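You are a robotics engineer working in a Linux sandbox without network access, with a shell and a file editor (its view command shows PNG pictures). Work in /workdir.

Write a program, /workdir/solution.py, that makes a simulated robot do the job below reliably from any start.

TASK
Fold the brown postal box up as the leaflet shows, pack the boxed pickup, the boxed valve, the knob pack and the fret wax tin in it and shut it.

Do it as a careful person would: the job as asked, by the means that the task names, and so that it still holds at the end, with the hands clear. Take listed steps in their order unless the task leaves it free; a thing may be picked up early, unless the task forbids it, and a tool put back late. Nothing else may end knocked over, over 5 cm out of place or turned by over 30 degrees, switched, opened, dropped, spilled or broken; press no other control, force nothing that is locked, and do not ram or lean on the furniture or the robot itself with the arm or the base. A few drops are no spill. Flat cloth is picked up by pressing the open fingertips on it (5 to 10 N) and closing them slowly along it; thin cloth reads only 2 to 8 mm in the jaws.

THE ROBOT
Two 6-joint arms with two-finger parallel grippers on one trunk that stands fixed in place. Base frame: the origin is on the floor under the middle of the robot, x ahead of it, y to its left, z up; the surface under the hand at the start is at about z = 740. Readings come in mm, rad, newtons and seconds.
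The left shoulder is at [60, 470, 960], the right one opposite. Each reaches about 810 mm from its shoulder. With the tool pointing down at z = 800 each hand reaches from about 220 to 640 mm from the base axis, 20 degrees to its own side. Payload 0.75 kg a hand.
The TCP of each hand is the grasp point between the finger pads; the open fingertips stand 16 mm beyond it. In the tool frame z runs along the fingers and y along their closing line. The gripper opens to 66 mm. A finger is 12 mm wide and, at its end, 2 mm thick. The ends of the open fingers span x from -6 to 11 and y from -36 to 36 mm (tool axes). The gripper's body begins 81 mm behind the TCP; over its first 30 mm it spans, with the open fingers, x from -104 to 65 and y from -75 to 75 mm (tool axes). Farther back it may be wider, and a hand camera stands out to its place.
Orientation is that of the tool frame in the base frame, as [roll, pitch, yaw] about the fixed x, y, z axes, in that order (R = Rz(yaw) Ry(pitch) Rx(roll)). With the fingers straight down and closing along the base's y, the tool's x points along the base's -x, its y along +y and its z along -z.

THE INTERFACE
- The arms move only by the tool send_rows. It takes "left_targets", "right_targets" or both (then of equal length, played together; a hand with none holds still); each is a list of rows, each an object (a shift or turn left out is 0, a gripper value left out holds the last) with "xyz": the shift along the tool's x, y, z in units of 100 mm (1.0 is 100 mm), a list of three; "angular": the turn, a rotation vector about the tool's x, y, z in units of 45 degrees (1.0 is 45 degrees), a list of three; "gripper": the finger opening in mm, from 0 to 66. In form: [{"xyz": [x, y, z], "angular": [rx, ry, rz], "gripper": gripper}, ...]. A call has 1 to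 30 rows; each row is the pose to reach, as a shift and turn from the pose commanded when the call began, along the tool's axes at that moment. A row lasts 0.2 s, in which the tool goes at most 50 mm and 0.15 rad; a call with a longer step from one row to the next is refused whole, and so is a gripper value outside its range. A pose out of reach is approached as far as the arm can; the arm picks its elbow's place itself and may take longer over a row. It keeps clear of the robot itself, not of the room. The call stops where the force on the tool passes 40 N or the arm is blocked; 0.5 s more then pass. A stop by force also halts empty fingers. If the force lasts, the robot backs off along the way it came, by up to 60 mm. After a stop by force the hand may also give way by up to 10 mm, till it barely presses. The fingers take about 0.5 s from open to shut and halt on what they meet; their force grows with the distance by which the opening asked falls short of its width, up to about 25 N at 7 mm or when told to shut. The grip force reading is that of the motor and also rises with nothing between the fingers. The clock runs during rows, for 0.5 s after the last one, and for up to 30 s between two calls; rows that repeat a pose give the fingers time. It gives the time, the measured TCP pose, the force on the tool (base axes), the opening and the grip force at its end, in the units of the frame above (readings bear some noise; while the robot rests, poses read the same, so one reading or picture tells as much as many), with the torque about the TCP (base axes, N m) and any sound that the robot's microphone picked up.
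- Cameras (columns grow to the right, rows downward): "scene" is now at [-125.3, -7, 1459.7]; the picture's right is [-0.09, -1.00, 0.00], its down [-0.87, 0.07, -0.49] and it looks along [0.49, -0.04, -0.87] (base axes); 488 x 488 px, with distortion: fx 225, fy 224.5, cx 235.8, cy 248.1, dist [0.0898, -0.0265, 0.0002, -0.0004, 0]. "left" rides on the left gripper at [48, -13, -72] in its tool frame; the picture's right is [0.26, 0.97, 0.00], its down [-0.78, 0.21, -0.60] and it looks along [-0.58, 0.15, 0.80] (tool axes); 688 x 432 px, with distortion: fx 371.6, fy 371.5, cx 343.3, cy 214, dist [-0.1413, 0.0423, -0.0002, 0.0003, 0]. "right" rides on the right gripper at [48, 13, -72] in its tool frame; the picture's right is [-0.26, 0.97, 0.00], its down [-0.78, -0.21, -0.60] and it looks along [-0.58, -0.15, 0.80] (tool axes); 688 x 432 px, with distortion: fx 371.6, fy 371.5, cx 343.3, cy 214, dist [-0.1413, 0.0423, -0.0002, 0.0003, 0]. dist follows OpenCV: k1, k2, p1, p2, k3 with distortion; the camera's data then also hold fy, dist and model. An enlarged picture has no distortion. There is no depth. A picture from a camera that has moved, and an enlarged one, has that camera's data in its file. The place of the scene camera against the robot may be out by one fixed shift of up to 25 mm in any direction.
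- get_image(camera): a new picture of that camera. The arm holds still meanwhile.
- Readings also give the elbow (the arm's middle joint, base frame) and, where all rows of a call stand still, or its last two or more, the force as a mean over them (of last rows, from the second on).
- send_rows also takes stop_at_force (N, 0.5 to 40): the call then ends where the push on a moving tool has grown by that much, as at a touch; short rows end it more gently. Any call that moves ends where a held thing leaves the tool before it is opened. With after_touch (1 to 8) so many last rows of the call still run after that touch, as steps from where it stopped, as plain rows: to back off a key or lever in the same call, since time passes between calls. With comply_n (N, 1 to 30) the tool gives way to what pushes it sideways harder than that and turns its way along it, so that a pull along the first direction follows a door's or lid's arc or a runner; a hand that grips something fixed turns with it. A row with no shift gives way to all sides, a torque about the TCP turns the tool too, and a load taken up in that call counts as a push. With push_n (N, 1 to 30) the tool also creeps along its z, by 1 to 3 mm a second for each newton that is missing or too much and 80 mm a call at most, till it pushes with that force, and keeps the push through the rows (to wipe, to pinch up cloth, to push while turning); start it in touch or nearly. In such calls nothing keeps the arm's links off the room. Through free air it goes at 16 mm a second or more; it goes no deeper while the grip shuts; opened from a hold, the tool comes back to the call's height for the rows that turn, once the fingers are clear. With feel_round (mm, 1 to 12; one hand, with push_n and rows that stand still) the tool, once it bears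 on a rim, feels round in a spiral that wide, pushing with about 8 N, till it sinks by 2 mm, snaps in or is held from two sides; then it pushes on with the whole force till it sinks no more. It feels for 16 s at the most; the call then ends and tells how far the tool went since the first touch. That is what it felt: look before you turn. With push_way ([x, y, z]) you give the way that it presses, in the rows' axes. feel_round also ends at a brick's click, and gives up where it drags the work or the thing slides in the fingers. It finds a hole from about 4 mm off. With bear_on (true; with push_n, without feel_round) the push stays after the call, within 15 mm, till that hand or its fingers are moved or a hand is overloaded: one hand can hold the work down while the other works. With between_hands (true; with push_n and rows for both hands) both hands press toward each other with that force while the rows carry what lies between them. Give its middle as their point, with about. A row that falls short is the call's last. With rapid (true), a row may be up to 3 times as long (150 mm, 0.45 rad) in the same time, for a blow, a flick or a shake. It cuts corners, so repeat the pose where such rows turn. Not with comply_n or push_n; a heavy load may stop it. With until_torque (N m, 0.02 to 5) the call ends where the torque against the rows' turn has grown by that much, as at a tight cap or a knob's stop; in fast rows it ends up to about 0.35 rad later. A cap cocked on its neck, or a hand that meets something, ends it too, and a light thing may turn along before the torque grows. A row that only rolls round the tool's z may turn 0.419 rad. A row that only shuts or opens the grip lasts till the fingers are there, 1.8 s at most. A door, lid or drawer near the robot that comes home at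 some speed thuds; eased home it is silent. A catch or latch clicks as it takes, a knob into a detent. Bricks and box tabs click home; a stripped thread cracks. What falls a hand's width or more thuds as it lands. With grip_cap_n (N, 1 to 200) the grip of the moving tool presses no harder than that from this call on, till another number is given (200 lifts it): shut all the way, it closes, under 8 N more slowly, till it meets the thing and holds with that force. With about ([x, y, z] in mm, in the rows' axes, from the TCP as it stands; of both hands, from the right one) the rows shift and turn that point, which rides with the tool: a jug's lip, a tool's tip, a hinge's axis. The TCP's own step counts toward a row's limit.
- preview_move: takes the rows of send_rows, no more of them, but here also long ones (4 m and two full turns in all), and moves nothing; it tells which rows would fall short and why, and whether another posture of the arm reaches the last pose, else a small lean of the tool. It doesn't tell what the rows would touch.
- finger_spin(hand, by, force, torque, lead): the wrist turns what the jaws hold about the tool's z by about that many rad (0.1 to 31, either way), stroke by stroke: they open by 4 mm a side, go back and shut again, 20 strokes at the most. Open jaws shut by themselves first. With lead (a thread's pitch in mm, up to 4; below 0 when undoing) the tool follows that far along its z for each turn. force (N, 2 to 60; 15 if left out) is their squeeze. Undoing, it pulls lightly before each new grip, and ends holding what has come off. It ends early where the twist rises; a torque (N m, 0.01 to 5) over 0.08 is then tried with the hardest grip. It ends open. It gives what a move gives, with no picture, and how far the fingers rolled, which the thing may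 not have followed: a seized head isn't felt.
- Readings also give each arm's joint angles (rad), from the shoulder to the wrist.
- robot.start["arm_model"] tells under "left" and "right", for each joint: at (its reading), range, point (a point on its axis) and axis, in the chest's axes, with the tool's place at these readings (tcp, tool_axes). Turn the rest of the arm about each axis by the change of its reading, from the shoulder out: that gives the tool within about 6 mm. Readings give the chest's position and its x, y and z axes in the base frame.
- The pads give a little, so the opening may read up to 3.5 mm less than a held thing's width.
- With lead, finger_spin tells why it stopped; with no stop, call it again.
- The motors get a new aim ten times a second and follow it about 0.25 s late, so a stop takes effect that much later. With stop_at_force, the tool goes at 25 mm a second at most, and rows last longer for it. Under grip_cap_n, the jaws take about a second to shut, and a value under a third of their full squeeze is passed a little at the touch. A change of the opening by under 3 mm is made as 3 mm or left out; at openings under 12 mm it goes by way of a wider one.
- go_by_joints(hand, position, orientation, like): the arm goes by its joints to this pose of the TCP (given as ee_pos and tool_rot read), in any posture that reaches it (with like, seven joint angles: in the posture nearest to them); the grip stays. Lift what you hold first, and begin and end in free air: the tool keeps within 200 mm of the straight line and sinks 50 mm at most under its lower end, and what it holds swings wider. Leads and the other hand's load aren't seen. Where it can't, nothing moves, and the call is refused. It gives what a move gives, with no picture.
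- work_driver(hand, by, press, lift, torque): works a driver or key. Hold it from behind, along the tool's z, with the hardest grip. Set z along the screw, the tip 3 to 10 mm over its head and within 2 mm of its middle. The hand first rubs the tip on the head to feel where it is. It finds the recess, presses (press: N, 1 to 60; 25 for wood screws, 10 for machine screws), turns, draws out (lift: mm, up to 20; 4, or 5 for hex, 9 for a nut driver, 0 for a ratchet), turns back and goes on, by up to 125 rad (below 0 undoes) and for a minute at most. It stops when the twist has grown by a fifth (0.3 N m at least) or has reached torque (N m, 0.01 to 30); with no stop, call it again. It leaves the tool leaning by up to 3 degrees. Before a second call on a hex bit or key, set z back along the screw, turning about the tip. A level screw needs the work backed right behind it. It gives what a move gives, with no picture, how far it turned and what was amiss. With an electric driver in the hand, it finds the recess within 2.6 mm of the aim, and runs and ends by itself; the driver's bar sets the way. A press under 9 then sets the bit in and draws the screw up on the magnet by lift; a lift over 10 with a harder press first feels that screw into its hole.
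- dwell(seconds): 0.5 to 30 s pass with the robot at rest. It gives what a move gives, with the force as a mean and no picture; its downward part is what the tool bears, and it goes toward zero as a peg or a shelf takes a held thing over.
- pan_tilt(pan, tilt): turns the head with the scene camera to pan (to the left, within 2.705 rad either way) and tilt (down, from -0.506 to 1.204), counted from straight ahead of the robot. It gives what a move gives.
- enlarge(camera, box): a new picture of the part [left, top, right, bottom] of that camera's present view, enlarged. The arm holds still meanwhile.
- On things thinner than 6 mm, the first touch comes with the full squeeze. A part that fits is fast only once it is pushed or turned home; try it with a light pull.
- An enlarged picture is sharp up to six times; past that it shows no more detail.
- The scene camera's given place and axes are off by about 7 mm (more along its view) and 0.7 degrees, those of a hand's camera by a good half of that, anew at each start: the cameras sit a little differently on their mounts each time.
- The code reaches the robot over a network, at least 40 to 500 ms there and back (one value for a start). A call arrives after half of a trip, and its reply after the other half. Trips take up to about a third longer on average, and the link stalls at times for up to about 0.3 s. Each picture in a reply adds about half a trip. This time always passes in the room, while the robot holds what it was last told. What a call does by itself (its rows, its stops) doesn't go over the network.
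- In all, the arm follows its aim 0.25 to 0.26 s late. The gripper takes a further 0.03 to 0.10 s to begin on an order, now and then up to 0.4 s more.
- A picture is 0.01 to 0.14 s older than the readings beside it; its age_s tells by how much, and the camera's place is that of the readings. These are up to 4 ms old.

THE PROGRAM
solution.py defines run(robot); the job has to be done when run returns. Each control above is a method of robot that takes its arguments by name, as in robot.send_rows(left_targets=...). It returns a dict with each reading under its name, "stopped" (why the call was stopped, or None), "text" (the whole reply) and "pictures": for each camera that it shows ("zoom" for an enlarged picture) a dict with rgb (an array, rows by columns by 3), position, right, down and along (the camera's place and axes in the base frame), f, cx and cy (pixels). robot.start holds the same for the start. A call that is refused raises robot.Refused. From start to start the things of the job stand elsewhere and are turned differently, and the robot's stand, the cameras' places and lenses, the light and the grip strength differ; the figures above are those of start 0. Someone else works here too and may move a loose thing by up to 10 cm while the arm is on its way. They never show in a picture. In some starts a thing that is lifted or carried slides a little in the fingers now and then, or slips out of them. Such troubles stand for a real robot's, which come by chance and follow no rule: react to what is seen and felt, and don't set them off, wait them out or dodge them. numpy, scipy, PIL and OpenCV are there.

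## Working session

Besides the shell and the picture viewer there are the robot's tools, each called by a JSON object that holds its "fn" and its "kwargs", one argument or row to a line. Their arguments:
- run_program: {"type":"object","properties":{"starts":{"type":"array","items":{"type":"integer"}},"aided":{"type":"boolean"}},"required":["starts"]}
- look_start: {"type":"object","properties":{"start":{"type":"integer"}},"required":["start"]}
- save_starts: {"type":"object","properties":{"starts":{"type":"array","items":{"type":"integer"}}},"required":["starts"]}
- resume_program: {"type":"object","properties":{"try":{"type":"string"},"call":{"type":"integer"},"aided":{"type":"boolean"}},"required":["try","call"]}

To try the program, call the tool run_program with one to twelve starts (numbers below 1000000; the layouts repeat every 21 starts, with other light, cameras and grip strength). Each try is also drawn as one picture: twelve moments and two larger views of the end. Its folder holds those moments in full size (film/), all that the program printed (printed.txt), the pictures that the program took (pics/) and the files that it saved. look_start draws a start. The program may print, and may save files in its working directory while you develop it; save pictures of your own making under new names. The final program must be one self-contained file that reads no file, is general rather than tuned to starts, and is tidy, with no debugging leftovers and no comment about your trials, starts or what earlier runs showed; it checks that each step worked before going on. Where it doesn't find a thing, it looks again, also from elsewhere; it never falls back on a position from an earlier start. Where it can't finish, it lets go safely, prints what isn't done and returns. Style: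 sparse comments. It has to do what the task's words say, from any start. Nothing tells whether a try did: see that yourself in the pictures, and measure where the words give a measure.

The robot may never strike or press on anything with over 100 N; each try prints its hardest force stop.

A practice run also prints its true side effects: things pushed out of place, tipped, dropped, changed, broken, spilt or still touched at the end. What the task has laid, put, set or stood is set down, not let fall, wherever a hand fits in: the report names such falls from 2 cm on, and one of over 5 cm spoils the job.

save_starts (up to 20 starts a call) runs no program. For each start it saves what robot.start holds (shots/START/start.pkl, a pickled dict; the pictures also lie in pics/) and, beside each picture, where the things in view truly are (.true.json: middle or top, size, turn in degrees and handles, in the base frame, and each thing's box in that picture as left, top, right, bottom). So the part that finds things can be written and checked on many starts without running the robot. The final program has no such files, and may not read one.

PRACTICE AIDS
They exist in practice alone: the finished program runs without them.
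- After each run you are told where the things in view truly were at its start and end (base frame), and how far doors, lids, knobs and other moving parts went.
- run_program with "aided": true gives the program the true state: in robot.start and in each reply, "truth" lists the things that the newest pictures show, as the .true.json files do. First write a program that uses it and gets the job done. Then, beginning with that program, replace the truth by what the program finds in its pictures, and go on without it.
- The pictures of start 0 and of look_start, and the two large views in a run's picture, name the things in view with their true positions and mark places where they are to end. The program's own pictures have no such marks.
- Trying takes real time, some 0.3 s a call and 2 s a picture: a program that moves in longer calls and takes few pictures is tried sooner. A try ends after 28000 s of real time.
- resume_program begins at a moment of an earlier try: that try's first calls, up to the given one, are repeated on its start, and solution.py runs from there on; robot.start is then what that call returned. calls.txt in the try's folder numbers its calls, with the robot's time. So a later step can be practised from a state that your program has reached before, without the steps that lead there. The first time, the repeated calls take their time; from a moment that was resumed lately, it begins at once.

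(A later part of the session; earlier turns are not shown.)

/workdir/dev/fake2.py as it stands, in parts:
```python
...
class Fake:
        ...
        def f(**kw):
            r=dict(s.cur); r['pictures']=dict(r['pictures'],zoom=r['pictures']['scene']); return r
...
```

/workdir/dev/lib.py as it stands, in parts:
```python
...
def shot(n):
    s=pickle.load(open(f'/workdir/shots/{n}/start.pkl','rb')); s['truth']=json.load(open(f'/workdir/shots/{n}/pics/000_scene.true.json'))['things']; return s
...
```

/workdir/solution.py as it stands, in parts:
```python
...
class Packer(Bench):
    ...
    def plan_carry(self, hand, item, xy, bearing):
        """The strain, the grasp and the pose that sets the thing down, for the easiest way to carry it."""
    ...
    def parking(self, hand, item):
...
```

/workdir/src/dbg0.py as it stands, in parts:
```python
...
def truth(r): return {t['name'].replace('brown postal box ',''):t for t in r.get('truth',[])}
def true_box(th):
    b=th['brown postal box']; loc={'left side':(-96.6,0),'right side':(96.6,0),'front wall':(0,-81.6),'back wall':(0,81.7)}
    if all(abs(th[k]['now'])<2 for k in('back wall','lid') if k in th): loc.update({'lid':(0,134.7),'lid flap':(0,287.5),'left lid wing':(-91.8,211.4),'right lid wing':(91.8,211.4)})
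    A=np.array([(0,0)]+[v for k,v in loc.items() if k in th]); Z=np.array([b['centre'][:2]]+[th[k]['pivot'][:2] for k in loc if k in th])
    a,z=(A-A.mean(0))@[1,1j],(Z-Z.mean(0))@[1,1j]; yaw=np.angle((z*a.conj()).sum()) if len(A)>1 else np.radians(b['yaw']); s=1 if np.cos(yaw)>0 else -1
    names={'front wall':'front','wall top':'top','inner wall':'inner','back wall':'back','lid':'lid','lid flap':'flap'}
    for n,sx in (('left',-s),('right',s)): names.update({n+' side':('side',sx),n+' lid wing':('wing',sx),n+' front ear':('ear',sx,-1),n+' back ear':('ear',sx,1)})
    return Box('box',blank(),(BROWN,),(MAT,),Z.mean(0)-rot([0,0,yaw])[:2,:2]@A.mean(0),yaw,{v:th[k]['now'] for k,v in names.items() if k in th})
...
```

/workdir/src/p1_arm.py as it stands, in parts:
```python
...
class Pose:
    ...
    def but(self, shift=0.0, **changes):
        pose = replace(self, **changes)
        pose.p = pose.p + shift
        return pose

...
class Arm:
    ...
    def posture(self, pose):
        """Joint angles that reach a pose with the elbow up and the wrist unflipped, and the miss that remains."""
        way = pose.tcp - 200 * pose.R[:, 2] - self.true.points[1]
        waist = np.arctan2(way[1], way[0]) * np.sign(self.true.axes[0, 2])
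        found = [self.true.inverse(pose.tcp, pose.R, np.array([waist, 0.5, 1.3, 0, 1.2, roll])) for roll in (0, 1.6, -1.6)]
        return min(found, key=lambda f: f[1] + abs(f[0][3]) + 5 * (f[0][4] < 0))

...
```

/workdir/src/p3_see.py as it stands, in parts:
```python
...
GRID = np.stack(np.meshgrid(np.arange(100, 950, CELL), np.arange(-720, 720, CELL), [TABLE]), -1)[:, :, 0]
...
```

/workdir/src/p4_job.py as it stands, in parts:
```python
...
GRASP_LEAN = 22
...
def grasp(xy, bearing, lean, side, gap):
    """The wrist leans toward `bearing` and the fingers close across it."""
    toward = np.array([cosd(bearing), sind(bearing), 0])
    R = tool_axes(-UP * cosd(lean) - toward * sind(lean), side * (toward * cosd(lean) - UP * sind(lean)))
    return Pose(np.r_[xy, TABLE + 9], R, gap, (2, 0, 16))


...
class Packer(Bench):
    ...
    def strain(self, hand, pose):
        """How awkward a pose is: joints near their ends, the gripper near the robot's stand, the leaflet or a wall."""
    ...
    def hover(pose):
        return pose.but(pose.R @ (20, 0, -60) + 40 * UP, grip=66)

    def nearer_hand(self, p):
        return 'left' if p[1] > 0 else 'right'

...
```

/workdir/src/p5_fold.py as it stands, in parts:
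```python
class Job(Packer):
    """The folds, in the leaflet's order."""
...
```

```bash
cd /workdir; cat src/p5_fold.py
```

```text
class Job(Packer):
    """The folds, in the leaflet's order."""

    def scoop(self, hand, crease, out, radius, tool, push, top):
        """Lift an edge that lies flat, `radius` from its crease, by pushing on it with the inside of an open finger."""
        other = self.pinned[0]
        pin, gap = self.pose(other), 60

        def ray(angle):
            return out * cosd(angle) + UP * sind(angle)

        start = one_finger(crease + (radius + 6) * out, tool(0), out, gap)
        self.reach(hand, start.but(8 * UP))
        for _ in range(6):
            start, edge = (start.but(p=crease + r * out) for r in (radius + 6, radius))
            firm = pin.but(push=-18 * UP)
            self.move({hand: [start, start.but(push=-4 * UP), edge.but(push=-4 * UP), edge.but(push=-push * out - 4 * UP)],
                       other: [pin, firm, firm, firm.but(push=firm.push + 0.8 * push * out)]}, step=3, hold=1)
            felt = crease + out * ((self.tip(hand) - crease) @ out - radius)
            self.move({hand: [start.but(p=felt + radius * ray(a), R=tool(max(0, a - 7)), push=2 * ray(a + 90) - push * ray(a))
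                              for a in (3, 6, 10, *np.linspace(15, top, 7))]}, step=5, turn=0.06)
            lifted, high = self.opening(hand) > gap + 0.6, self.pose(hand).slack()
            self.move({hand: [high.but(p=felt + (radius + 3) * ray(top)), high.but(p=felt + (radius + 9) * ray(top - 5)),
                              start.but(p=felt + (radius + 12) * ray(top - 18)), start.but(p=felt + (radius + 9) * ray(8))],
                       other: pin}, step=8, turn=0.06)
            if lifted:
                return
            if abs((felt - crease) @ out) < 8:
                crease = felt
        raise Failed('the edge slips off the finger')

    def fold_side(self, sx):
        front, back = self.box.hands
        crease, depth = ('side', sx), 22.3
        self.pin(back, -72 if sx > 0 else 58, 50)
        angle = self.inspect(front, crease, range(0, 100, 8)) if crease in self.box.angles else 0
        for _ in range(TRIES):
            self.box = box = self.box.but({crease: angle})
            out = box.d(sx, 0, 0)
            if angle < 12:
                self.scoop(front, box.p(sx * SIDE, 15, 0), out, 53, push=9, top=44,
                           tool=lambda a: box.tool(180, 24 + a / 5, 6 - 0.7 * a) if sx < 0 else box.tool(180, 44 - 0.3 * a, 0.7 * a - 3))
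                box = self.see_box({crease: 20})
            R = box.tool(180, 18, 8) if sx < 0 else box.tool(180, 40, -5)

            def at(x, z):
                return one_finger(box.p(sx * (SIDE + x), -45, z), R, out, 60)

            def behind(a):
                return at(42 * cosd(a) + 1.5 * sind(a), 1.5 + 42 * sind(a) - 1.5 * cosd(a))

            way = [at(61, 10)] + [at(53 * cosd(a), 53 * sind(a) - 9.5) for a in (15, 25, 35, 45, 55, 65)] if angle < 65 else [at(38, 42)]
            if angle >= 12:
                self.reach(front, way[0])
            self.move({front: way + [behind(a) for a in (80, 95, 110, 125, 137)]}, step=7, hold=1)
            over = 137
            for _ in range(6):
                over += np.clip(2 * (self.tip(front)[2] - TABLE - depth), -8, 10)
                self.move({front: behind(over)}, step=4, hold=12)
            self.box = box.but({crease: 87})
            self.move({front: [behind(a) for a in (145, 125, 105, 85)] + [at(45, 42)]}, step=12, hold=1)
            angle = self.inspect(front, crease, range(0, 100, 8))
            if angle > 84:
                return
            depth -= 1.2 * (angle > 65)
        raise Failed(f'a side stands at {angle:.0f} degrees')

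    def fold_ear(self, sx, sy):
        hand, other = self.box.hands[::-sy]
        crease, over = ('ear', sx, sy), 152 if sy < 0 else 148
        self.pin(other, 0, 58 if sy < 0 else -50)
        angle = self.inspect(hand, crease, range(0, 110, 10)) if crease in self.box.angles else 0
        for _ in range(TRIES):
            self.box = self.box.but({crease: angle})
            box = self.box.but({('side', sx): 85})
            out, R = box.d(sx, 0, 0), box.tool(90 - 90 * sy, 25 if sx < 0 else 38)

            def touch(a, r, z, gap, side, off=0):
                return one_finger(box.spot(crease, {crease: a}, sx * (SIDE + z), sy * (EAR + r), -off), R, side * out, gap)

            if angle < 32:
                way = [touch(-25, 42, 16, 52, 1, 6)] + [touch(a, 42, 16, 48, 1) for a in (-10, 5, 20, 40, 60, 80, 100)]
                self.reach(hand, way[0], 70)
                self.move({hand: way}, step=7, hold=1)
                self.move({hand: [touch(a, 42, 16, 48, 1) for a in (80, 60, 40)] + [touch(22, 46, 16, 56, 1)]}, step=12)
                self.box = self.box.but({crease: 48})
            way = [touch(a, 42, 18, 66, -1) for a in (40, 60, 80, 100, 120, 135, over)]
            wall = box.spot(('side', sx), {}, sx * (SIDE + 40), 0, 0)
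            self.reach(hand, touch(12, 46, 18, 60, -1), 62)
            self.move({hand: way + [touch(over, 42, 18, (wall - way[-1].p) @ out, -1)]}, step=7, hold=1)
            self.wait(15)
            self.box = self.box.but({crease: 88})
            self.move({hand: way[:1:-1] + [touch(70, 44, 20, 66, -1)]}, step=10)
            angle = self.inspect(hand, crease, range(0, 110, 10))
            if angle > 72:
                return
        raise Failed(f'an ear stands at {angle:.0f} degrees')

    def nudge_sides(self):
        """Creases have some play; leave both sides at the upright end of it."""
        front, back = self.box.hands
        self.pin(front, 0, -50)
        for sx in (1, -1):
            R = self.box.tool(0, 25 if sx < 0 else 38)
            way = [one_finger(self.box.p(sx * x, 30, 42), R, self.box.d(sx, 0, 0), 60) for x in (125, 106, 98, 112)]
            self.reach(back, way[0], 75)
            self.move({back: way[1:3]}, step=4, hold=1)
            self.move({back: way[3]})

    def crease_inner_wall(self):
        """Lift the front edge and break its creases between the fingers, so that it rolls when it is pushed."""
        front, back = self.box.hands
        self.pin(back, 0, 60)
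        box = self.box
        out = box.d(0, -1, 0)
        self.scoop(front, box.p(0, -138, 0), out, 55.4, lambda a: box.tool(-90, 5, min(a, 25) - 8), push=8, top=52)
        box = self.see_box({'front': 2, 'top': 10, 'inner': 10})

        def spot(wall, roll, r, z=0):
            return box.spot('inner', {'front': wall, 'top': roll / 2, 'inner': roll / 2}, 0, -ROLL - r, z)

        def held(wall, roll, gap=0, r=36):
            R = box.tool(-90, 8, wall + roll - 90)
            return Pose(spot(wall, roll, r, 0 if gap else CARD / 2), R, gap, (2, np.sign(R[:, 1] @ out) * gap / 2, 16))

        blade = one_finger(box.p(0, -200, 2), box.tool(-90, 0, -42), out, 60)
        self.move({front: [pose.but(p=box.p(0, -204, 14)) for pose in (self.pose(front), blade)]})
        self.move({front: [blade, blade.but(p=box.p(0, -186, 2))]}, step=5)
        lift = (3, 14, 47), (12, 18, 43), (25, 22, 42), (40, 28, 42), (55, 33, 42), (70, 36, 42), (82, 38, 42)
        self.move({front: [blade.but(p=spot(*stage)) for stage in lift] + [held(84, 31, 50, 42), held(84, 31, 14)]}, step=8)
        self.move({front: held(84, 31)}, hold=4)
        self.check_pinch(front)
        self.move({front: [held(60, 60), held(35, 95), held(8, 127)]}, step=6, hold=1)
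        self.wait(12)
        self.box = box.but({'front': 32, 'top': 8, 'inner': 62})
        self.move({front: [held(18, 100), held(28, 76)]}, step=8)
        self.move({front: self.pose(front).but(grip=30)}, hold=2)

    def check_pinch(self, hand):
        if not 0.7 < self.opening(hand) < 6:
            raise Failed('the card is not between the fingers')

    def roll_front(self):
        """Raise the front wall with one finger while the other rolls the inner wall over the ears."""
        front, back = self.box.hands
        box = self.see_box()
        inward = box.d(0, 1, 0)

        def under(wall):
            p = box.spot('front', {'front': wall}, 0, -FRONT - 50, 0)
            return one_finger(p, box.tool(-90, 0, -40), -inward, 66)

        def astride(wall, top, inner, tilt):
            p = box.spot('inner', {'front': wall, 'top': top, 'inner': inner}, 60, -177.4, 0)
            _, y, z = box.local(p)
            gap = ((y + FRONT) * sind(wall) + z * cosd(wall) + CARD / 2) / sind(wall + tilt)
            return one_finger(p, box.tool(-90, -9, -tilt), inward, gap)

        outside = one_finger(box.p(0, -148, 26), box.tool(-90, 0, -12), -inward, 66)
        self.move({front: [self.pose(front).but(grip=50), outside, under(18)]})
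        self.move({front: [under(a).but(box.d(a * 55 / 87, 0, 0)) for a in (35, 50, 62, 74, 82, 87)]}, step=7, hold=1)
        self.box = box.but({'front': 87})
        for stages in ([(87, 8, 62, 40), (87, 10, 82, 28)], [(87, 15, 105, 16)], [(87, 22, 122, 8)], [(88, 36, 126, 6)],
                       [(89, 55, 118, 6)]):
            self.move({front: [astride(*stage) for stage in stages]}, step=6, hold=1)
            if np.linalg.norm(self.tip(front) - self.pose(front).p) > 20:
                raise Failed('the inner wall is caught')
        self.box = box.but(TRAY)

    def seat_front(self):
        """Pinch the double wall and press on its top till the tabs click into the floor."""
        front, back = self.box.hands
        box = self.see_box()
        clamp = Pose(box.p(60, -78, 24), box.tool(-90, -9, -6), 6, (2, 0, 16))
        self.move({front: clamp}, hold=4)
        R = box.tool(-90, 0, 68)
        press = Pose(box.p(-47, -75, 58), R, 0, (2, -6.6 * np.sign(R[2, 1]), 6))
        self.heard.clear()
        self.move({back: self.rise(back, 73) + [press.but(box.d(0, 55, 50)), press.but(20 * UP)]})
        for force in (25, 28, 30):
            self.move({back: press.but(5 * UP)}, step=5, hold=1)
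            for part in (0.2, 0.5, 0.75, 1):
                self.move({back: press.but(-2 * UP, push=-part * force * UP)}, step=3, hold=2)
            self.move({back: [press, press.but(30 * UP)]}, hold=2)
            if self.heard.count('click') >= 2:
                break
        self.move({front: clamp.but(grip=40)}, hold=3)
        self.move({back: press.but(box.d(0, 80, 60))})
        self.park(back)
        if self.inspect(front, 'front', range(30, 95, 8)) < 84 or 'click' not in self.heard:
            raise Failed('the tabs have not clicked home')
        self.box, self.locked = self.box.but(TRAY), tuple(TRAY)

    def fold_front(self):
        self.crease_inner_wall()
        self.roll_front()
        self.seat_front()

    def see_lid(self, expected=None):
        return self.see_box(expected, {'back': range(0, 95, 5), 'lid': range(0, 30, 5), 'flap': range(0, 100, 10)})

    def raise_back(self):
        front, back = self.box.hands
        self.clear_way()
        self.pin(front, 0, -10, tilt=-20)
        box = self.box
        out = box.d(0, 1, 0)
        self.scoop(back, box.p(0, FLAP, 0), out, 44.6, lambda a: box.tool(-90, 5, 8 - min(a, 25)), push=7, top=52)
        box = self.see_box({'flap': 20})

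        def lift(wall, lid, r, tilt):
            p = box.spot('flap', {'back': wall, 'lid': lid, 'flap': 15}, 0, FLAP + r, 0)
            return one_finger(p, box.tool(-90, 0, tilt), out, 60)

        blade = one_finger(box.p(0, 338, 2), box.tool(-90, 0, 42), out, 60)
        self.move({back: [pose.but(p=box.p(0, 342, 14)) for pose in (self.pose(back), blade)]})
        self.move({back: [blade, blade.but(p=box.p(0, 320, 2))]}, step=5)
        self.move({back: [lift(*stage) for stage in ((2, 2, 27, 42), (8, 6, 20, 42), (20, 10, 12, 42), (35, 12, 5, 40),
                                                     (50, 13, 0, 36), (65, 14, 0, 30), (80, 15, 0, 24), (90, 17, 0, 20))]}, step=10)
        self.wait(8)
        self.move({back: [lift(75, 12, 0, 26), lift(55, 8, 0, 36), lift(38, 4, 10, 42)]}, step=15)
        self.move({back: self.pose(back).but(box.d(0, 55, 60))})
        if self.see_lid({'back': 43, 'lid': 5, 'flap': 12}).angles['back'] < 25:
            raise Failed('the back wall has not come up')

    def fold_wing(self, sx):
        """Take a wing's end between the fingers and roll it over, in the air."""
        front, back = self.box.hands
        self.pin(front, 0, -10, tilt=-20)
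        box, crease, slant = self.box, ('wing', sx), 17 if sx > 0 else 11
        rest, work, angle = box.angles['back'], 45 if sx > 0 else 42, box.angles.get(crease, 0)

        def held(wall, wing, gap=0, away=0, slant=slant):
            R, t = box.but({'back': wall, crease: wing}).placed()[crease]
            axes = tool_axes(R @ (-sx * sind(slant), -cosd(slant), 0), R @ (-cosd(slant), sx * sind(slant), 0))
            return pinch(R @ (sx * 128, 258 + away, CARD / 2) + t, axes, gap)

        self.move({back: [held(rest, angle, 56, 100, 0), held(rest, angle, 56, 40)]})
        self.move({back: held(rest, angle, 56)}, step=8)
        self.move({back: held(rest, angle)}, hold=4)
        self.box = box.but({crease: angle})
        self.check_pinch(back)
        self.move({back: [held(work, a) for a in np.linspace(angle, 147, 9)]}, step=8, turn=0.12, hold=1)
        self.wait(15)
        self.box = box.but({crease: 87})
        self.move({back: [held(work, a) for a in (130, 110, 92)] + [held(rest, 92)]}, step=8, turn=0.12)
        self.move({back: [held(rest, 92, 24, away) for away in (0, 0, 40, 100)]}, step=12)
        self.see_lid()

    def fold_flap(self):
        """Take the flap between the fingers and fold it while laying the lid back, which opens the box for packing."""
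        front, back = self.box.hands
        self.pin(front, 0, -10, tilt=-20)
        box = self.box
        now = np.array([box.angles[crease] for crease in ('back', 'lid', 'flap')])

        def held(angles, gap=0, r=36):
            p = box.spot('flap', dict(zip(('back', 'lid', 'flap'), angles)), -15, FLAP + r)
            return pinch(p, box.tool(-90, 0, 90 - sum(angles)), gap)

        self.move({back: held(now, 50, 75)})
        self.move({back: held(now, 50)}, step=8)
        self.move({back: held(now)}, hold=4)
        self.check_pinch(back)
        self.move({back: [held(angles) for angles in np.linspace(now, (0, 0, 131), 5)[1:]]}, step=10, hold=1)
        self.wait(15)
        self.box = box.but({'back': 0, 'lid': 0, 'flap': 78})
        self.move({back: [held((0, 0, a)) for a in (115, 98, 82)] + [held((0, 0, 82), 24, r) for r in (36, 36, 110)]}, step=10)
        self.inspect(back, 'flap', range(0, 120, 10), y=270)

    def shut(self):
        front, back = self.box.hands
        self.pin(front, -55, -78, z=56, tilt=-56, force=12)
        box, pin = self.box, self.pose(front)
        out, flap = box.d(0, 1, 0), box.angles['flap']

        def held(wall, gap=0, r=36):
            p = box.spot('flap', {'back': wall, 'lid': 0}, 0, FLAP + r)
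            return pinch(p, box.tool(-90, 0, 90 - flap - wall), gap)

        def push(wall, lid, r=138, tilt=45, off=0):
            return one_finger(box.spot('lid', {'back': wall, 'lid': lid}, 8, LID + r, -off), box.tool(-90, 0, tilt), out, 66)

        def tuck(y, z):
            return Pose(box.p(-45, y, z), pin.R, 0, (2, 2 * np.sign(pin.R[2, 1]), 16))

        self.reach(back, held(0, 40, 70))
        self.move({back: held(0, 40)}, step=8)
        self.move({back: held(0)}, hold=4)
        self.check_pinch(back)
        self.move({back: [held(wall) for wall in (12, 25, 37, 48)]}, step=12, hold=6)
        self.box = box.but({'back': 12})
        self.move({back: [held(34), held(18), held(18, 30), held(18, 30), held(18, 30, 80)]}, step=12)
        blade = push(0, 0, 195, off=-6)
        self.move({back: [blade.but(130 * UP), blade]})
        self.move({back: push(0, 0, 135, off=-6)}, step=8)
        self.box = box.but({'back': 91, 'lid': 56})
        self.move({back: [push(*stage) for stage in ((10, 0, 135), (25, 3, 135), (40, 5), (55, 7), (70, 10), (82, 13), (90, 18),
                                                     (91, 28), (91, 38), (91, 48), (91, 56))]}, step=10, hold=1)
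        self.move({front: [pin.slack(), pin.slack(box.d(0, -3, 4)), tuck(-105, 78)]}, step=8)
        self.pinned = None
        for lid, y, z in ((66, -92, 88), (67, -78, 86), (68, -66, 83), (73, -66, 74), (78, -68, 65)):
            self.move({front: tuck(y, z), back: push(91, lid, tilt=42)}, step=4, hold=1)
        self.move({front: [tuck(-85, 67), tuck(-130, 80)]}, step=8)
        self.move({back: push(91, 85, tilt=39)}, step=8, hold=1)
        self.box = box.but({'back': 89, 'lid': 92, 'flap': 88, ('wing', -1): 88, ('wing', 1): 88})
        for force in (3, 6):
            self.move({back: push(91, 90, tilt=39).but(push=-force * UP)}, step=3, hold=3)
        self.wait(15)
        self.move({back: [push(90, lid, tilt=39) for lid in (86, 78, 65)]}, step=4, hold=3)
        self.aside()
        self.wait(10)
        if self.see_box(doubts={'back': range(40, 95, 5), 'lid': range(20, 100, 5)}).angles['lid'] < 84:
            raise Failed('the lid has come up again')

    def steps(self):
        signs = (1, -1)
        return [('find the box and calibrate', self.prepare),
                ('make room', self.clear_way),
                *[('fold a side up', partial(self.fold_side, sx)) for sx in signs],
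                *[('fold an ear in', partial(self.fold_ear, -sx * sy, sy)) for sy in (-1, 1) for sx in signs],
                ('set the sides upright', self.nudge_sides),
                ('roll the front wall over', self.fold_front),
                ('raise the back wall', self.raise_back),
                *[('fold a wing in', partial(self.fold_wing, sx)) for sx in signs],
                ('fold the flap in', self.fold_flap),
                *[(f'pack the {name}', partial(self.pack, name)) for name in self.items],
                ('shut the lid', self.shut)]

    def attempt(self, name, step):
        for _ in range(TRIES):
            try:
                step()
                return True
            except Failed as trouble:
                print(f'{name}: {trouble}')
            try:
                self.withdraw()
            except Failed as trouble:
                print(f'drawing back: {trouble}')
        return False


def run(robot):
    job = Job(robot)
    steps = job.steps()
    for done, (name, step) in enumerate(steps):
        if not job.attempt(name, step):
            print('Not done:', ', '.join(name for name, _ in steps[done:]))
            return
    print('The box is folded, packed and shut.')
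```

```bash
cd /workdir/dev; cat fake2.py stubs.py lib.py; wc -l clear2.py
```

```text
"""kinematic dry run of solution.py with clearance checks"""
import sys,pickle,json,os
exec(open('/workdir/solution.py').read()); exec(open('/workdir/src/dbg0.py').read()); exec(open('/workdir/dev/clear2.py').read())
np.set_printoptions(precision=1,suppress=True,linewidth=190)
STATE=dict(box=None,items={}); TRACE={}
_aim=Arm.aim
def _a(s,w):
    r=_aim(s,w); TRACE.setdefault(s.hand,[]).append((s.q.copy(),w.grip)); return r
Arm.aim=_a
_mv=Rig.move
def _m(s,*a,**kw):
    for h in HANDS: TRACE[h]=[(s.arms[h].q.copy(),s.pose(h).grip)]
    _mv(s,*a,**kw); out={}; n=max(len(TRACE[h]) for h in HANDS)
    for i in range(n-1,0,-2): clearances({h:handpts(s.arms[h],*TRACE[h][min(i,len(TRACE[h])-1)]) for h in HANDS},STATE['box'],STATE['items'],out)
    msg=[f'{k}:{v:.0f}' for k,v in out.items()]
    for h in HANDS:
        Q=np.array([t[0] for t in TRACE[h]])
        if len(Q)>1:
            if Q[:,1].max()>1.15 or Q[:,2].min()<0.5: msg.append(f'{h[0]}.REACH {Q[:,1].max():.2f},{Q[:,2].min():.2f}')
            if abs(Q[:,4]).min()<0.15: msg.append(f'{h[0]}.SING {abs(Q[:,4]).min():.2f}')
            if abs(Q[:,5]).max()>2.85: msg.append(f'{h[0]}.ROLL {abs(Q[:,5]).max():.2f}')
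            if abs(np.diff(Q,axis=0)).max()>0.25: msg.append(f'{h[0]}.JUMP {abs(np.diff(Q,axis=0)).max():.2f}')
            s.last[h+'_joint angles']=s.robot.cur[h+'_joint angles']=np.insert(Q[-1],2,0)
    f=sys._getframe(1); names=[]
    while f and len(names)<3 and f.f_code.co_name not in('<module>','attempt'):
        if f.f_code.co_name[0]!='_': names.append(f'{f.f_code.co_name}:{f.f_lineno}')
        f=f.f_back
    if msg: print('  ',' < '.join(names),'|',' '.join(msg))
Rig.move=_m
class Fake:
    class Refused(Exception): pass
    def __init__(s,n):
        s.start=pickle.load(open(f'/workdir/shots/{n}/start.pkl','rb')); s.start['truth']=json.load(open(f'/workdir/shots/{n}/pics/000_scene.true.json'))['things']
        s.cur=dict(s.start,text='t: 0'); s.arms={h:Arm(h,s.start) for h in HANDS}; s.rows=0; s.calls=0
    def send_rows(s,**kw):
        s.calls+=1; s.rows+=max(len(kw.get(h+'_targets',[])) for h in HANDS)
        for h in HANDS:
            p0,R0=np.zeros(3),np.eye(3)
            for r in kw.get(h+'_targets',[]):
                p,R=np.array(r['xyz'])*100,rot(np.array(r['angular'])*np.pi/4)
                if np.linalg.norm(p-p0)>50 or np.linalg.norm(turn_between(R0,R))>0.15: print('  ROW TOO LONG')
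                p0,R0=p,R
        return dict(s.cur)
    def go_by_joints(s,hand,position,orientation,like=None):
        q,e=s.arms[hand].read.inverse(np.array(position),Rotation.from_euler('xyz',orientation).as_matrix(),joints(s.cur,hand)); s.cur[hand+'_joint angles']=np.insert(q,2,0); return dict(s.cur)
    def __getattr__(s,n):
        def f(**kw):
            r=dict(s.cur); r['pictures']=dict(r['pictures'],zoom=r['pictures']['scene']); return r
        return f
if os.path.exists('/workdir/dev/stubs.py') and 'Job' in globals(): exec(open('/workdir/dev/stubs.py').read())
os.chdir('/tmp'); FAKE=Fake(int(sys.argv[1])); run(FAKE); print('calls',FAKE.calls,'rows',FAKE.rows)
def _prep(s):
    T=truth(s.robot.start); s.box=replace(true_box(T),angles={}); s.scene=View(s.robot.start['pictures']['scene'])
    for n in s.items:
        if n in T: s.items[n]=s.items[n].but(xy=T[n]['centre'][:2],yaw=np.radians(T[n]['yaw']))
        else: print('missing',n); s.items[n]=s.items[n].but(xy=(697,225),yaw=1.7)
    for h in HANDS: s.anchor(h,s.aside_pose(h).p,DOWN); s.settle(h)
    s.headroom=distances((GRID[...,0]>max(620,max(i.xy[0] for i in s.items.values() if abs(i.xy[1])<280 or i.xy[0]<500)+30))&(abs(GRID[...,1]+20)<230)|(GRID[...,1]<-600)|(GRID[...,1]>530))
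class FV:
    def __init__(v,s): v.s=s
    def flat(v):
        m=(GRID[...,0]>290)&(GRID[...,0]<800)&(v.s.headroom>0)&(raster(v.s.box.corners()+[i.corners()[0] for i in v.s.items.values()])==0); return np.where(m,MAT,BROWN)
def _survey(s): s.aside(); return FV(s)
def _see(s,expected=None,doubts=None,hand=None):
    s.box=s.box.but({c:s.box.angles.get(c,0) for c in doubts or {}}).but(expected); return s.box
def _slide(s,hand,name,f=Job.slide):
    f(s,hand,name); s.items[name]=s.items[name].but(xy=s.pose(hand).p[:2]); print('slid',name,s.items[name].xy)
def _carry(s,hand,name,goal,height,f=Job.carry):
    a=s.items[name].xy; c=s.plan_carry(hand,s.items[name],*goal())[0]; STATE['skip']=name; r=f(s,hand,name,goal,height); STATE['skip']=None; print('carry',name,a,s.items[name].xy,round(c,1),r); return r
def _drag(s,goal,f=Job.drag): f(s,goal); s.box=s.box.but(xy=s.box.xy+DRIFT*[1,np.sign(np.cos(s.box.yaw))])
DRIFT=np.array([float(x) for x in os.environ.get('DRIFT','0,0').split(',')])
Job.prepare=_prep; Job.survey=_survey; Job.see_box=_see; Job.find=lambda s,v,n,within=0:s.items[n]; Job.look=lambda s,h:None; Job.slide=_slide; Job.carry=_carry; Job.drag=_drag
Job.check_pinch=lambda s,h:None; Job.opening=lambda s,h:s.pose(h).grip+1 if s.pose(h).grip>1 else (s.items[STATE['skip']].size[1] if STATE.get('skip') else 2)
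_m0=Rig.move
def _m1(s,*a,**k):
    STATE['box']=s.box; STATE['items']={n:i for n,i in s.items.items() if n!=STATE.get('skip')}; s.heard+=['click']*2; _m0(s,*a,**k)
Rig.move=_m1
_steps=Job.steps
if 'ONLY' in os.environ: Job.steps=lambda s:[x for i,x in enumerate(_steps(s)) if i in eval(os.environ['ONLY'])]
import glob,pickle,json,sys
for _f in sorted(glob.glob('/workdir/src/p[0-9]*.py')): exec(compile(open(_f).read(),_f,'exec'))
np.set_printoptions(precision=1,suppress=True,linewidth=190)
def shot(n):
    s=pickle.load(open(f'/workdir/shots/{n}/start.pkl','rb')); s['truth']=json.load(open(f'/workdir/shots/{n}/pics/000_scene.true.json'))['things']; return s
exec(open('/workdir/src/dbg0.py').read())
57 clear2.py
```

```bash
cd /workdir/dev; cat clear2.py; cat > t4.py <<'E'
exec(open('lib.py').read())
import sys
class F:
    def __init__(s,n): s.start=shot(n)
for n in map(int,sys.argv[1:]):
    j=Job(F(n)); T=truth(j.robot.start); j.box=replace(true_box(T),angles={})
    j.headroom=np.full(GRID.shape[:2],100,np.float32)
    for k in j.items:
        if k in T: j.items[k]=j.items[k].but(xy=T[k]['centre'][:2],yaw=np.radians(T[k]['yaw']))
    for k,it in j.items.items():
        if k not in T: continue
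        h=j.nearer_hand(it.xy); sh=j.arms[h].true.points[1,:2]; L,W,_=it.size
        best=[]
        for side in (1,-1):
            for turn in range(0,360,180 if L>W+5 else 30):
                g=grasp(it.xy,np.degrees(it.yaw)+turn,GRASP_LEAN,side,60)
                best.append((j.strain(h,g)+j.strain(h,j.hover(g))/2,j.strain(h,g),side,turn,j.arms[h].posture(g)))
        best.sort(key=lambda b:b[0])
        print(n,k[:11],it.xy.round(),round(np.degrees(it.yaw)),'d',round(np.linalg.norm(it.xy-sh)),[(round(b[0]),round(b[1]),b[2],b[3]) for b in best[:3]], best[0][4][0].round(2) if best[0][0]>5 else '')
E
python3 t4.py $(seq 0 19)
```

```text
from scipy.spatial import cKDTree
def boxpts(x,y,z,s=7):
    g=[np.linspace(a,b,max(2,int(abs(b-a)/s)+2)) for a,b in (x,y,z)]; P=np.stack(np.meshgrid(*g,indexing='ij'),-1)
    m=np.ones(P.shape[:3],bool); m[1:-1,1:-1,1:-1]=False; return P[m]
BODY_={'rail':boxpts((-28,28),(-77,77),(-125,-81)),'d405':np.vstack([boxpts((-111,-60),(-22,22),(-150,-94)),boxpts((-62,-20),(-16,16),(-160,-120))]),
      'body':boxpts((-32,32),(-42,42),(-225,-120)),'cam':np.vstack([boxpts((42,66),(-24,24),(-95,-68)),boxpts((25,45),(-15,15),(-105,-88))])}
import functools
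@functools.lru_cache(None)
def fingerpts(g):
    P=[]
    for d in np.arange(0,98,3.):
        w=min(6+.3*d,29); a,b=.096*min(d,60),min(2+.46*d,25)
        for x in np.linspace(2-w,2+w,int(w/2)+2):
            for y in (a,b): P+=[(x,g/2+y,16-d),(x,-g/2-y,16-d)]
        for y in np.linspace(a,b,4)[1:-1]:
            for x in (2-w,2+w): P+=[(x,g/2+y,16-d),(x,-g/2-y,16-d)]
    return np.array(P)
def panelpts(part):
    poly=np.array(part.outline,np.float32); lo,hi=poly.min(0),poly.max(0)
    P=[(x,y) for x in np.arange(lo[0],hi[0],2.5) for y in np.arange(lo[1],hi[1],2.5) if cv2.pointPolygonTest(poly,(float(x),float(y)),False)>0]
    for a,b in zip(poly,np.roll(poly,1,0)): P+=list(np.linspace(a,b,int(np.linalg.norm(a-b)/1.5)+2))
    return np.c_[np.array(P),np.full(len(P),1.45)]
TREES={n:cKDTree(panelpts(p)) for n,p in blank().items()}
def handpts(arm,q,g):
    p,R,pts,_=arm.true.links(q); D={k:v@R.T+p for k,v in BODY_.items()}; D['fing']=fingerpts(round(g))@R.T+p
    a=unit(pts[4]-pts[2]); u=unit(np.cross(a,[0,0,1])); v=np.cross(a,u); f=np.arange(0,6.28,.4)[:,None]
    D['fore']=(pts[2]+(pts[4]-pts[2])*np.linspace(0.2,1.08,24)[:,None,None]+32*(u*np.cos(f)+v*np.sin(f))).reshape(-1,3)
    return D
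def clearances(H,B,items,out):
    def put(k,d):
        if d<out.get(k,1e9): out[k]=d
    R_=np.vstack(list(H['right'].values()))
    if R_[:,1].max()+30>min(v[:,1].min() for v in H['left'].values()):
        lab=np.concatenate([[k]*len(v) for k,v in H['right'].items()]); T=cKDTree(R_)
        for k,v in H['left'].items():
            d,i=T.query(v,distance_upper_bound=30); j=d.argmin()
            if d[j]<20: put(f'HANDS l.{k}-r.{lab[i[j]]}',d[j])
    placed=B.placed() if B else {}
    for h in H:
        for k,v in H[h].items():
            low=v[:,2].min()
            if low<(756 if B else 785) and (k!='fing' or not B): put(f'{h[0]}.{k}-table',low-740)
            d=np.hypot(np.maximum(v[:,0]-182,0),np.maximum(v[:,2]-833,0)).min()
            if d<25: put(f'{h[0]}.{k}-PLATE',d)
            d=(((615+(v[:,2]-740)*0.55)-v[:,0])+np.maximum(v[:,2]-1000,0)+np.maximum(abs(v[:,1]+50)-250,0)).min()
            if d<15: put(f'{h[0]}.{k}-leaflet',d)
            if low>1020: continue
            for n,(R,t) in placed.items():
                if R[2,2]>.999 and t[2]<741: continue
                loc=(v-t)@R; loc=loc[abs(loc[:,2])<15]
                if not len(loc): continue
                d=TREES[n].query(loc,distance_upper_bound=15)[0].min()-1.45
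                if d<(3 if k=='fing' else 8): put(f'{h[0]}.{k}-{nm(n)}',d)
            if low<790:
                for n,it in items.items():
                    d=np.linalg.norm(np.maximum(abs(it.local(v))-it.parts['body'].corners.max(0),0),axis=1).min()
                    if d<(2 if k=='fing' else 8): put(f'{h[0]}.{k}-{n.split()[-1].upper()}',d)
0 boxed picku [ 492. -532.] 61 d 437 [(1, 0, -1, 0), (1, 1, -1, 180), (1, 1, 1, 180)] 
0 boxed valve [ 292. -380.] 47 d 249 [(0, 0, -1, 0), (27, 26, 1, 180), (27, 18, 1, 0)] 
0 knob pack [282. 264.] 91 d 303 [(7, 7, -1, 180), (9, 9, -1, 0), (9, 9, 1, 0)] [ 0.9  0.5  2.  -0.3  0.9 -0.4]
0 fret wax ti [428. 317.] -113 d 399 [(0, 0, -1, 90), (0, 0, -1, 120), (0, 0, -1, 60)] 
1 boxed picku [ 280. -342.] 104 d 254 [(4, 4, -1, 180), (6, 6, 1, 180), (23, 23, -1, 0)] 
1 boxed valve [ 332. -440.] 163 d 274 [(0, 0, -1, 180), (7, 7, 1, 0), (28, 19, 1, 180)] 
1 knob pack [362. 341.] -65 d 328 [(0, 0, -1, 0), (1, 1, -1, 180), (1, 1, 1, 180)] 
1 fret wax ti [546. 321.] -108 d 508 [(0, 0, 1, 270), (1, 0, -1, 150), (1, 0, -1, 30)] 
2 boxed picku [ 309. -349.] -135 d 277 [(0, 0, -1, 180), (8, 8, 1, 0), (29, 28, -1, 0)] 
2 boxed valve [ 529. -338.] 143 d 487 [(1, 0, -1, 180), (1, 1, 1, 0), (1, 1, -1, 0)] 
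2 knob pack [399. 326.] -20 d 368 [(0, 0, -1, 0), (12, 12, 1, 180), (28, 17, -1, 180)] 
2 fret wax ti [600. 150.] 102 d 628 [(0, 0, 1, 60), (0, 0, 1, 30), (1, 0, 1, 90)] 
3 boxed picku [ 532. -537.] -63 d 477 [(1, 0, -1, 0), (1, 1, 1, 180), (1, 1, -1, 180)] 
3 boxed valve [ 689. -369.] -19 d 637 [(1, 0, 1, 180), (2, 1, -1, 180), (1868, 1375, -1, 0)] 
3 knob pack [398. 324.] 23 d 368 [(0, 0, -1, 0), (1, 1, -1, 180), (1, 1, 1, 180)] 
3 fret wax ti [514. 255.] 178 d 502 [(0, 0, 1, 330), (0, 0, -1, 120), (1, 0, -1, 210)] 
4 boxed picku [ 406. -391.] 162 d 355 [(0, 0, -1, 180), (4, 4, 1, 0), (4, 4, -1, 0)] 
4 boxed valve [ 553. -317.] 7 d 516 [(0, 0, 1, 180), (19, 12, -1, 180), (141, 88, -1, 0)] 
4 knob pack [558. 335.] 116 d 516 [(1, 0, -1, 180), (1, 1, 1, 0), (1, 1, -1, 0)] 
4 fret wax ti [275. 216.] -134 d 333 [(0, 0, -1, 90), (0, 0, -1, 120), (1, 0, -1, 150)] 
5 boxed picku [ 383. -380.] -9 d 335 [(0, 0, -1, 0), (7, 7, 1, 180), (7, 6, -1, 180)] 
5 boxed valve [ 557. -446.] -97 d 497 [(1, 1, -1, 180), (1, 1, -1, 0), (1, 1, 1, 0)] 
5 knob pack [526. 279.] -14 d 504 [(0, 0, 1, 180), (6, 6, -1, 0), (22, 14, -1, 180)] 
5 fret wax ti [525. 382.] 53 d 473 [(0, 0, -1, 300), (0, 0, -1, 270), (0, 0, -1, 330)] 
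6 boxed picku [ 389. -360.] -29 d 347 [(0, 0, -1, 0), (1, 1, -1, 180), (1, 1, 1, 180)] 
6 boxed valve [ 619. -367.] -23 d 568 [(1, 0, 1, 180), (2, 1, -1, 180), (752, 466, -1, 0)] 
6 knob pack [534. 439.] -97 d 475 [(1, 1, -1, 180), (1, 1, -1, 0), (1, 1, 1, 0)] 
6 fret wax ti [316. 314.] 108 d 300 [(0, 0, -1, 210), (0, 0, -1, 240), (0, 0, -1, 180)] 
7 boxed picku [ 390. -394.] -38 d 339 [(0, 0, -1, 0), (1, 1, -1, 180), (1, 1, 1, 180)] 
7 boxed valve [ 507. -339.] 124 d 466 [(1, 0, -1, 180), (1, 1, -1, 0), (1, 1, 1, 0)] 
7 knob pack [354. 298.] -29 d 341 [(0, 0, -1, 0), (15, 14, 1, 180), (60, 16, -1, 180)] 
7 fret wax ti [540. 320.] 53 d 503 [(0, 0, 1, 120), (0, 0, -1, 330), (1, 0, 1, 90)] 
8 boxed picku [ 345. -386.] -25 d 297 [(0, 0, -1, 0), (2, 2, 1, 180), (10, 10, -1, 180)] 
8 boxed valve [ 643. -365.] 38 d 592 [(1, 0, 1, 180), (2, 1, -1, 180), (1298, 901, -1, 0)] 
8 knob pack [697. 225.] 97 d 682 [(762, 517, 1, 0), (2022, 1744, -1, 0), (2042, 1519, -1, 180)] [ 0.3  1.2  0.   0.3  1.5 -1.2]
8 fret wax ti [391. 326.] -159 d 361 [(0, 0, -1, 150), (0, 0, -1, 120), (0, 0, -1, 180)] 
9 boxed picku [ 516. -432.] 54 d 457 [(0, 0, -1, 0), (1, 1, 1, 180), (1, 1, -1, 180)] 
9 boxed valve [ 452. -350.] -175 d 410 [(0, 0, -1, 180), (7, 7, 1, 0), (13, 8, -1, 0)] 
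9 knob pack [548. 350.] -88 d 502 [(1, 0, -1, 0), (1, 1, -1, 180), (1, 1, 1, 180)] 
9 fret wax ti [415. 296.] -13 d 395 [(0, 0, -1, 0), (0, 0, -1, 330), (0, 0, -1, 30)] 
10 boxed picku [ 411. -354.] -58 d 370 [(1, 0, -1, 0), (1, 1, -1, 180), (2, 1, 1, 180)] 
10 boxed valve [ 561. -351.] -93 d 515 [(1, 1, -1, 180), (1, 1, -1, 0), (1, 1, 1, 0)] 
10 knob pack [276. 232.] 84 d 321 [(12, 12, -1, 0), (13, 13, 1, 0), (20, 20, -1, 180)] [0.6 0.3 2.4 1.  0.4 1.1]
10 fret wax ti [329. 379.] 80 d 284 [(0, 0, -1, 270), (0, 0, -1, 240), (0, 0, -1, 300)] 
11 boxed picku [ 558. -363.] -169 d 509 [(0, 0, 1, 0), (21, 10, -1, 180), (174, 109, -1, 0)] 
11 boxed valve [ 388. -371.] -46 d 343 [(1, 0, -1, 0), (1, 1, -1, 180), (1, 1, 1, 180)] 
11 knob pack [432. 383.] -138 d 382 [(0, 0, -1, 180), (1, 1, -1, 0), (1, 1, 1, 0)] 
11 fret wax ti [646. 202.] 54 d 644 [(0, 0, 1, 90), (0, 0, 1, 120), (7, 7, -1, 60)] 
12 boxed picku [ 345. -297.] 110 d 333 [(1, 0, -1, 0), (1, 0, -1, 180), (2, 1, 1, 180)] 
12 boxed valve [ 567. -454.] -95 d 507 [(1, 1, -1, 180), (1, 1, -1, 0), (1, 1, 1, 0)] 
12 knob pack [717. 265.] -80 d 688 [(848, 564, 1, 180), (1754, 1416, -1, 180), (2245, 1535, 1, 0)] [ 0.2  1.2  0.1  0.3  1.4 -1.2]
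12 fret wax ti [537. 440.] 95 d 478 [(0, 0, -1, 270), (0, 0, -1, 240), (0, 0, -1, 300)] 
13 boxed picku [ 306. -493.] -126 d 247 [(0, 0, -1, 180), (6, 5, 1, 0), (10, 10, -1, 0)] 
13 boxed valve [ 434. -445.] 13 d 375 [(0, 0, -1, 0), (10, 10, 1, 180), (17, 11, -1, 180)] 
13 knob pack [417. 361.] 60 d 373 [(1, 0, -1, 0), (1, 1, -1, 180), (2, 1, 1, 180)] 
13 fret wax ti [574. 140.] -140 d 611 [(0, 0, 1, 300), (0, 0, 1, 270), (1, 1, 1, 330)] 
14 boxed picku [ 532. -417.] -107 d 475 [(1, 0, -1, 180), (1, 1, -1, 0), (1, 1, 1, 0)] 
14 boxed valve [ 311. -322.] 32 d 291 [(0, 0, -1, 0), (11, 10, 1, 180), (106, 76, -1, 180)] 
14 knob pack [386. 337.] -110 d 352 [(1, 0, -1, 0), (1, 0, -1, 180), (2, 1, 1, 180)] 
14 fret wax ti [608. 347.] 130 d 562 [(0, 0, 1, 30), (1, 0, 1, 60), (1, 1, 1, 0)] 
15 boxed picku [ 542. -387.] 44 d 489 [(0, 0, -1, 0), (1, 1, 1, 180), (2, 1, -1, 180)] 
15 boxed valve [ 279. -230.] -77 d 325 [(6, 6, -1, 0), (8, 7, 1, 0), (23, 23, -1, 180)] [0.6 0.4 2.4 0.9 0.5 1.1]
15 knob pack [672. 283.] 171 d 640 [(0, 0, 1, 0), (28, 19, -1, 0), (2118, 1551, -1, 180)] 
15 fret wax ti [341. 379.] -171 d 295 [(0, 0, -1, 150), (0, 0, -1, 180), (0, 0, -1, 120)] 
16 boxed picku [ 358. -459.] 180 d 298 [(0, 0, -1, 180), (11, 11, 1, 0), (46, 34, -1, 0)] 
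16 boxed valve [ 514. -291.] 4 d 488 [(0, 0, -1, 0), (0, 0, 1, 180), (4, 1, -1, 180)] 
16 knob pack [365. 344.] -173 d 330 [(0, 0, -1, 180), (5, 5, 1, 0), (8, 7, -1, 0)] 
16 fret wax ti [641. 356.] -39 d 592 [(0, 0, 1, 210), (1, 0, 1, 180), (1, 0, 1, 240)] 
17 boxed picku [ 517. -353.] 29 d 472 [(0, 0, -1, 0), (1, 1, 1, 180), (7, 3, -1, 180)] 
17 boxed valve [ 293. -435.] -174 d 236 [(0, 0, -1, 180), (27, 27, 1, 0), (186, 174, -1, 0)] 
17 knob pack [408. 415.] 120 d 352 [(0, 0, -1, 180), (1, 1, -1, 0), (1, 1, 1, 0)] 
17 fret wax ti [274. 315.] -165 d 264 [(0, 0, -1, 120), (0, 0, -1, 150), (0, 0, -1, 180)] 
18 boxed picku [ 563. -388.] -151 d 510 [(1, 0, 1, 0), (3, 1, -1, 0), (10, 8, -1, 180)] 
18 boxed valve [ 399. -364.] -116 d 355 [(0, 0, -1, 180), (1, 1, -1, 0), (1, 1, 1, 0)] 
18 knob pack [602. 240.] -64 d 589 [(1, 1, 1, 180), (2, 1, -1, 180), (981, 636, -1, 0)] 
18 fret wax ti [454. 378.] 112 d 405 [(0, 0, -1, 240), (0, 0, -1, 210), (0, 0, -1, 270)] 
19 boxed picku [ 339. -355.] -54 d 302 [(1, 0, -1, 0), (1, 0, -1, 180), (2, 1, 1, 180)] 
19 boxed valve [ 447. -406.] 4 d 392 [(0, 0, -1, 0), (9, 9, 1, 180), (25, 15, -1, 180)] 
19 knob pack [553. 210.] -66 d 557 [(1, 1, 1, 180), (2, 1, -1, 180), (1027, 812, -1, 0)] 
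19 fret wax ti [512. 415.] -96 d 455 [(0, 0, -1, 90), (0, 0, -1, 60), (0, 0, -1, 120)] 
```

```bash
cd /workdir/dev; cat ../src/p[0-9]*.py > ../solution.py; cat >> stubs.py <<'E'
def _aside(s,name,f=Job.set_aside):
    it=s.items[name]; h=s.nearer_hand(it.xy); pl=s.parking(h,it); print('set_aside',name,it.xy,'->',pl[0],round(pl[1]),[round(s.strain(h,grasp(*pl,GRASP_LEAN,sd,0))) for sd in (1,-1)], round(s.plan_carry(h,it,*pl)[0])); f(s,name)
Job.set_aside=_aside
E
for n in 0 4 10 13; do echo == $n; ONLY="[0,1]" python3 fake2.py $n 2>&1 | cut -c1-200 | head -12; done
```

```text
== 0
set_aside knob pack [282. 264.] -> [370. 440.] 174 [17, 208] 27
   slide:912 < set_aside:969 < clear_way:983 | l.rail-PLATE:7 l.d405-PLATE:12 l.JUMP 0.30
   slide:913 < set_aside:969 < clear_way:983 | l.rail-PLATE:0 l.d405-PLATE:0 l.body-PLATE:21 l.cam-PLATE:22 l.fing-PLATE:0 l.fing-PACK:0
slid knob pack [201.4 338.8]
   swing:695 < aside:704 < clear_way:976 | l.d405-PLATE:0 l.fing-PLATE:0 l.rail-PLATE:0 l.JUMP 0.47
set_aside fret wax tin [428. 317.] -> [522. 368.] 168 [2, 199] 4
carry fret wax tin [428. 317.] [522. 368.] 3.8 True
The box is folded, packed and shut.
calls 20 rows 175
== 4
set_aside fret wax tin [275. 216.] -> [370. 436.] 174 [16, 205] 18
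   transit:277 < carry:932 < set_aside:971 | l.SING 0.12
   carry:937 < set_aside:971 < clear_way:983 | l.SING 0.12
   carry:938 < set_aside:971 < clear_way:983 | l.SING 0.01
   carry:940 < set_aside:971 < clear_way:983 | l.SING 0.05
   carry:941 < set_aside:971 < clear_way:983 | l.SING 0.01
carry fret wax tin [275. 216.] [370. 436.] 18.1 True
The box is folded, packed and shut.
calls 16 rows 117
== 10
set_aside boxed pickup [ 411. -354.] -> [ 410. -386.] -167 [12, 175] 14
   carry:938 < set_aside:971 < clear_way:983 | r.SING 0.05
   carry:940 < set_aside:971 < clear_way:983 | r.SING 0.05
   carry:941 < set_aside:971 < clear_way:983 | r.SING 0.05
carry boxed pickup [ 411. -354.] [ 410. -386.] 13.7 True
set_aside knob pack [276. 232.] -> [376. 440.] 175 [18, 204] 31
   slide:912 < set_aside:969 < clear_way:983 | l.rail-PLATE:7 l.d405-PLATE:20 l.JUMP 0.28
   slide:913 < set_aside:969 < clear_way:983 | l.rail-PLATE:0 l.d405-PLATE:0 l.body-PLATE:21 l.cam-PLATE:22 l.fing-PLATE:0 l.fing-PACK:0
slid knob pack [202.1 313.5]
   swing:695 < aside:704 < clear_way:976 | l.d405-PLATE:0 l.fing-PLATE:0 l.rail-PLATE:0 l.JUMP 0.42
The box is folded, packed and shut.
calls 20 rows 180
== 13
set_aside knob pack [417. 361.] -> [416. 444.] 176 [19, 169] 20
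   transit:277 < swing:696 < aim_at:899 | l.SING 0.03
   slide:912 < set_aside:969 < clear_way:983 | l.SING 0.11
   slide:913 < set_aside:969 < clear_way:983 | l.rail-PLATE:24 l.cam-PLATE:11 l.fing-PACK:0
slid knob pack [311.8 393.1]
   swing:695 < aside:704 < clear_way:976 | l.cam-PLATE:11 l.SING 0.05
   transit:277 < swing:696 < aside:704 | l.SING 0.10
set_aside fret wax tin [574. 140.] -> [600. 290.] 162 [0, 196] 10
carry fret wax tin [574. 140.] [600. 290.] 9.6 True
The box is folded, packed and shut.
calls 20 rows 143
```

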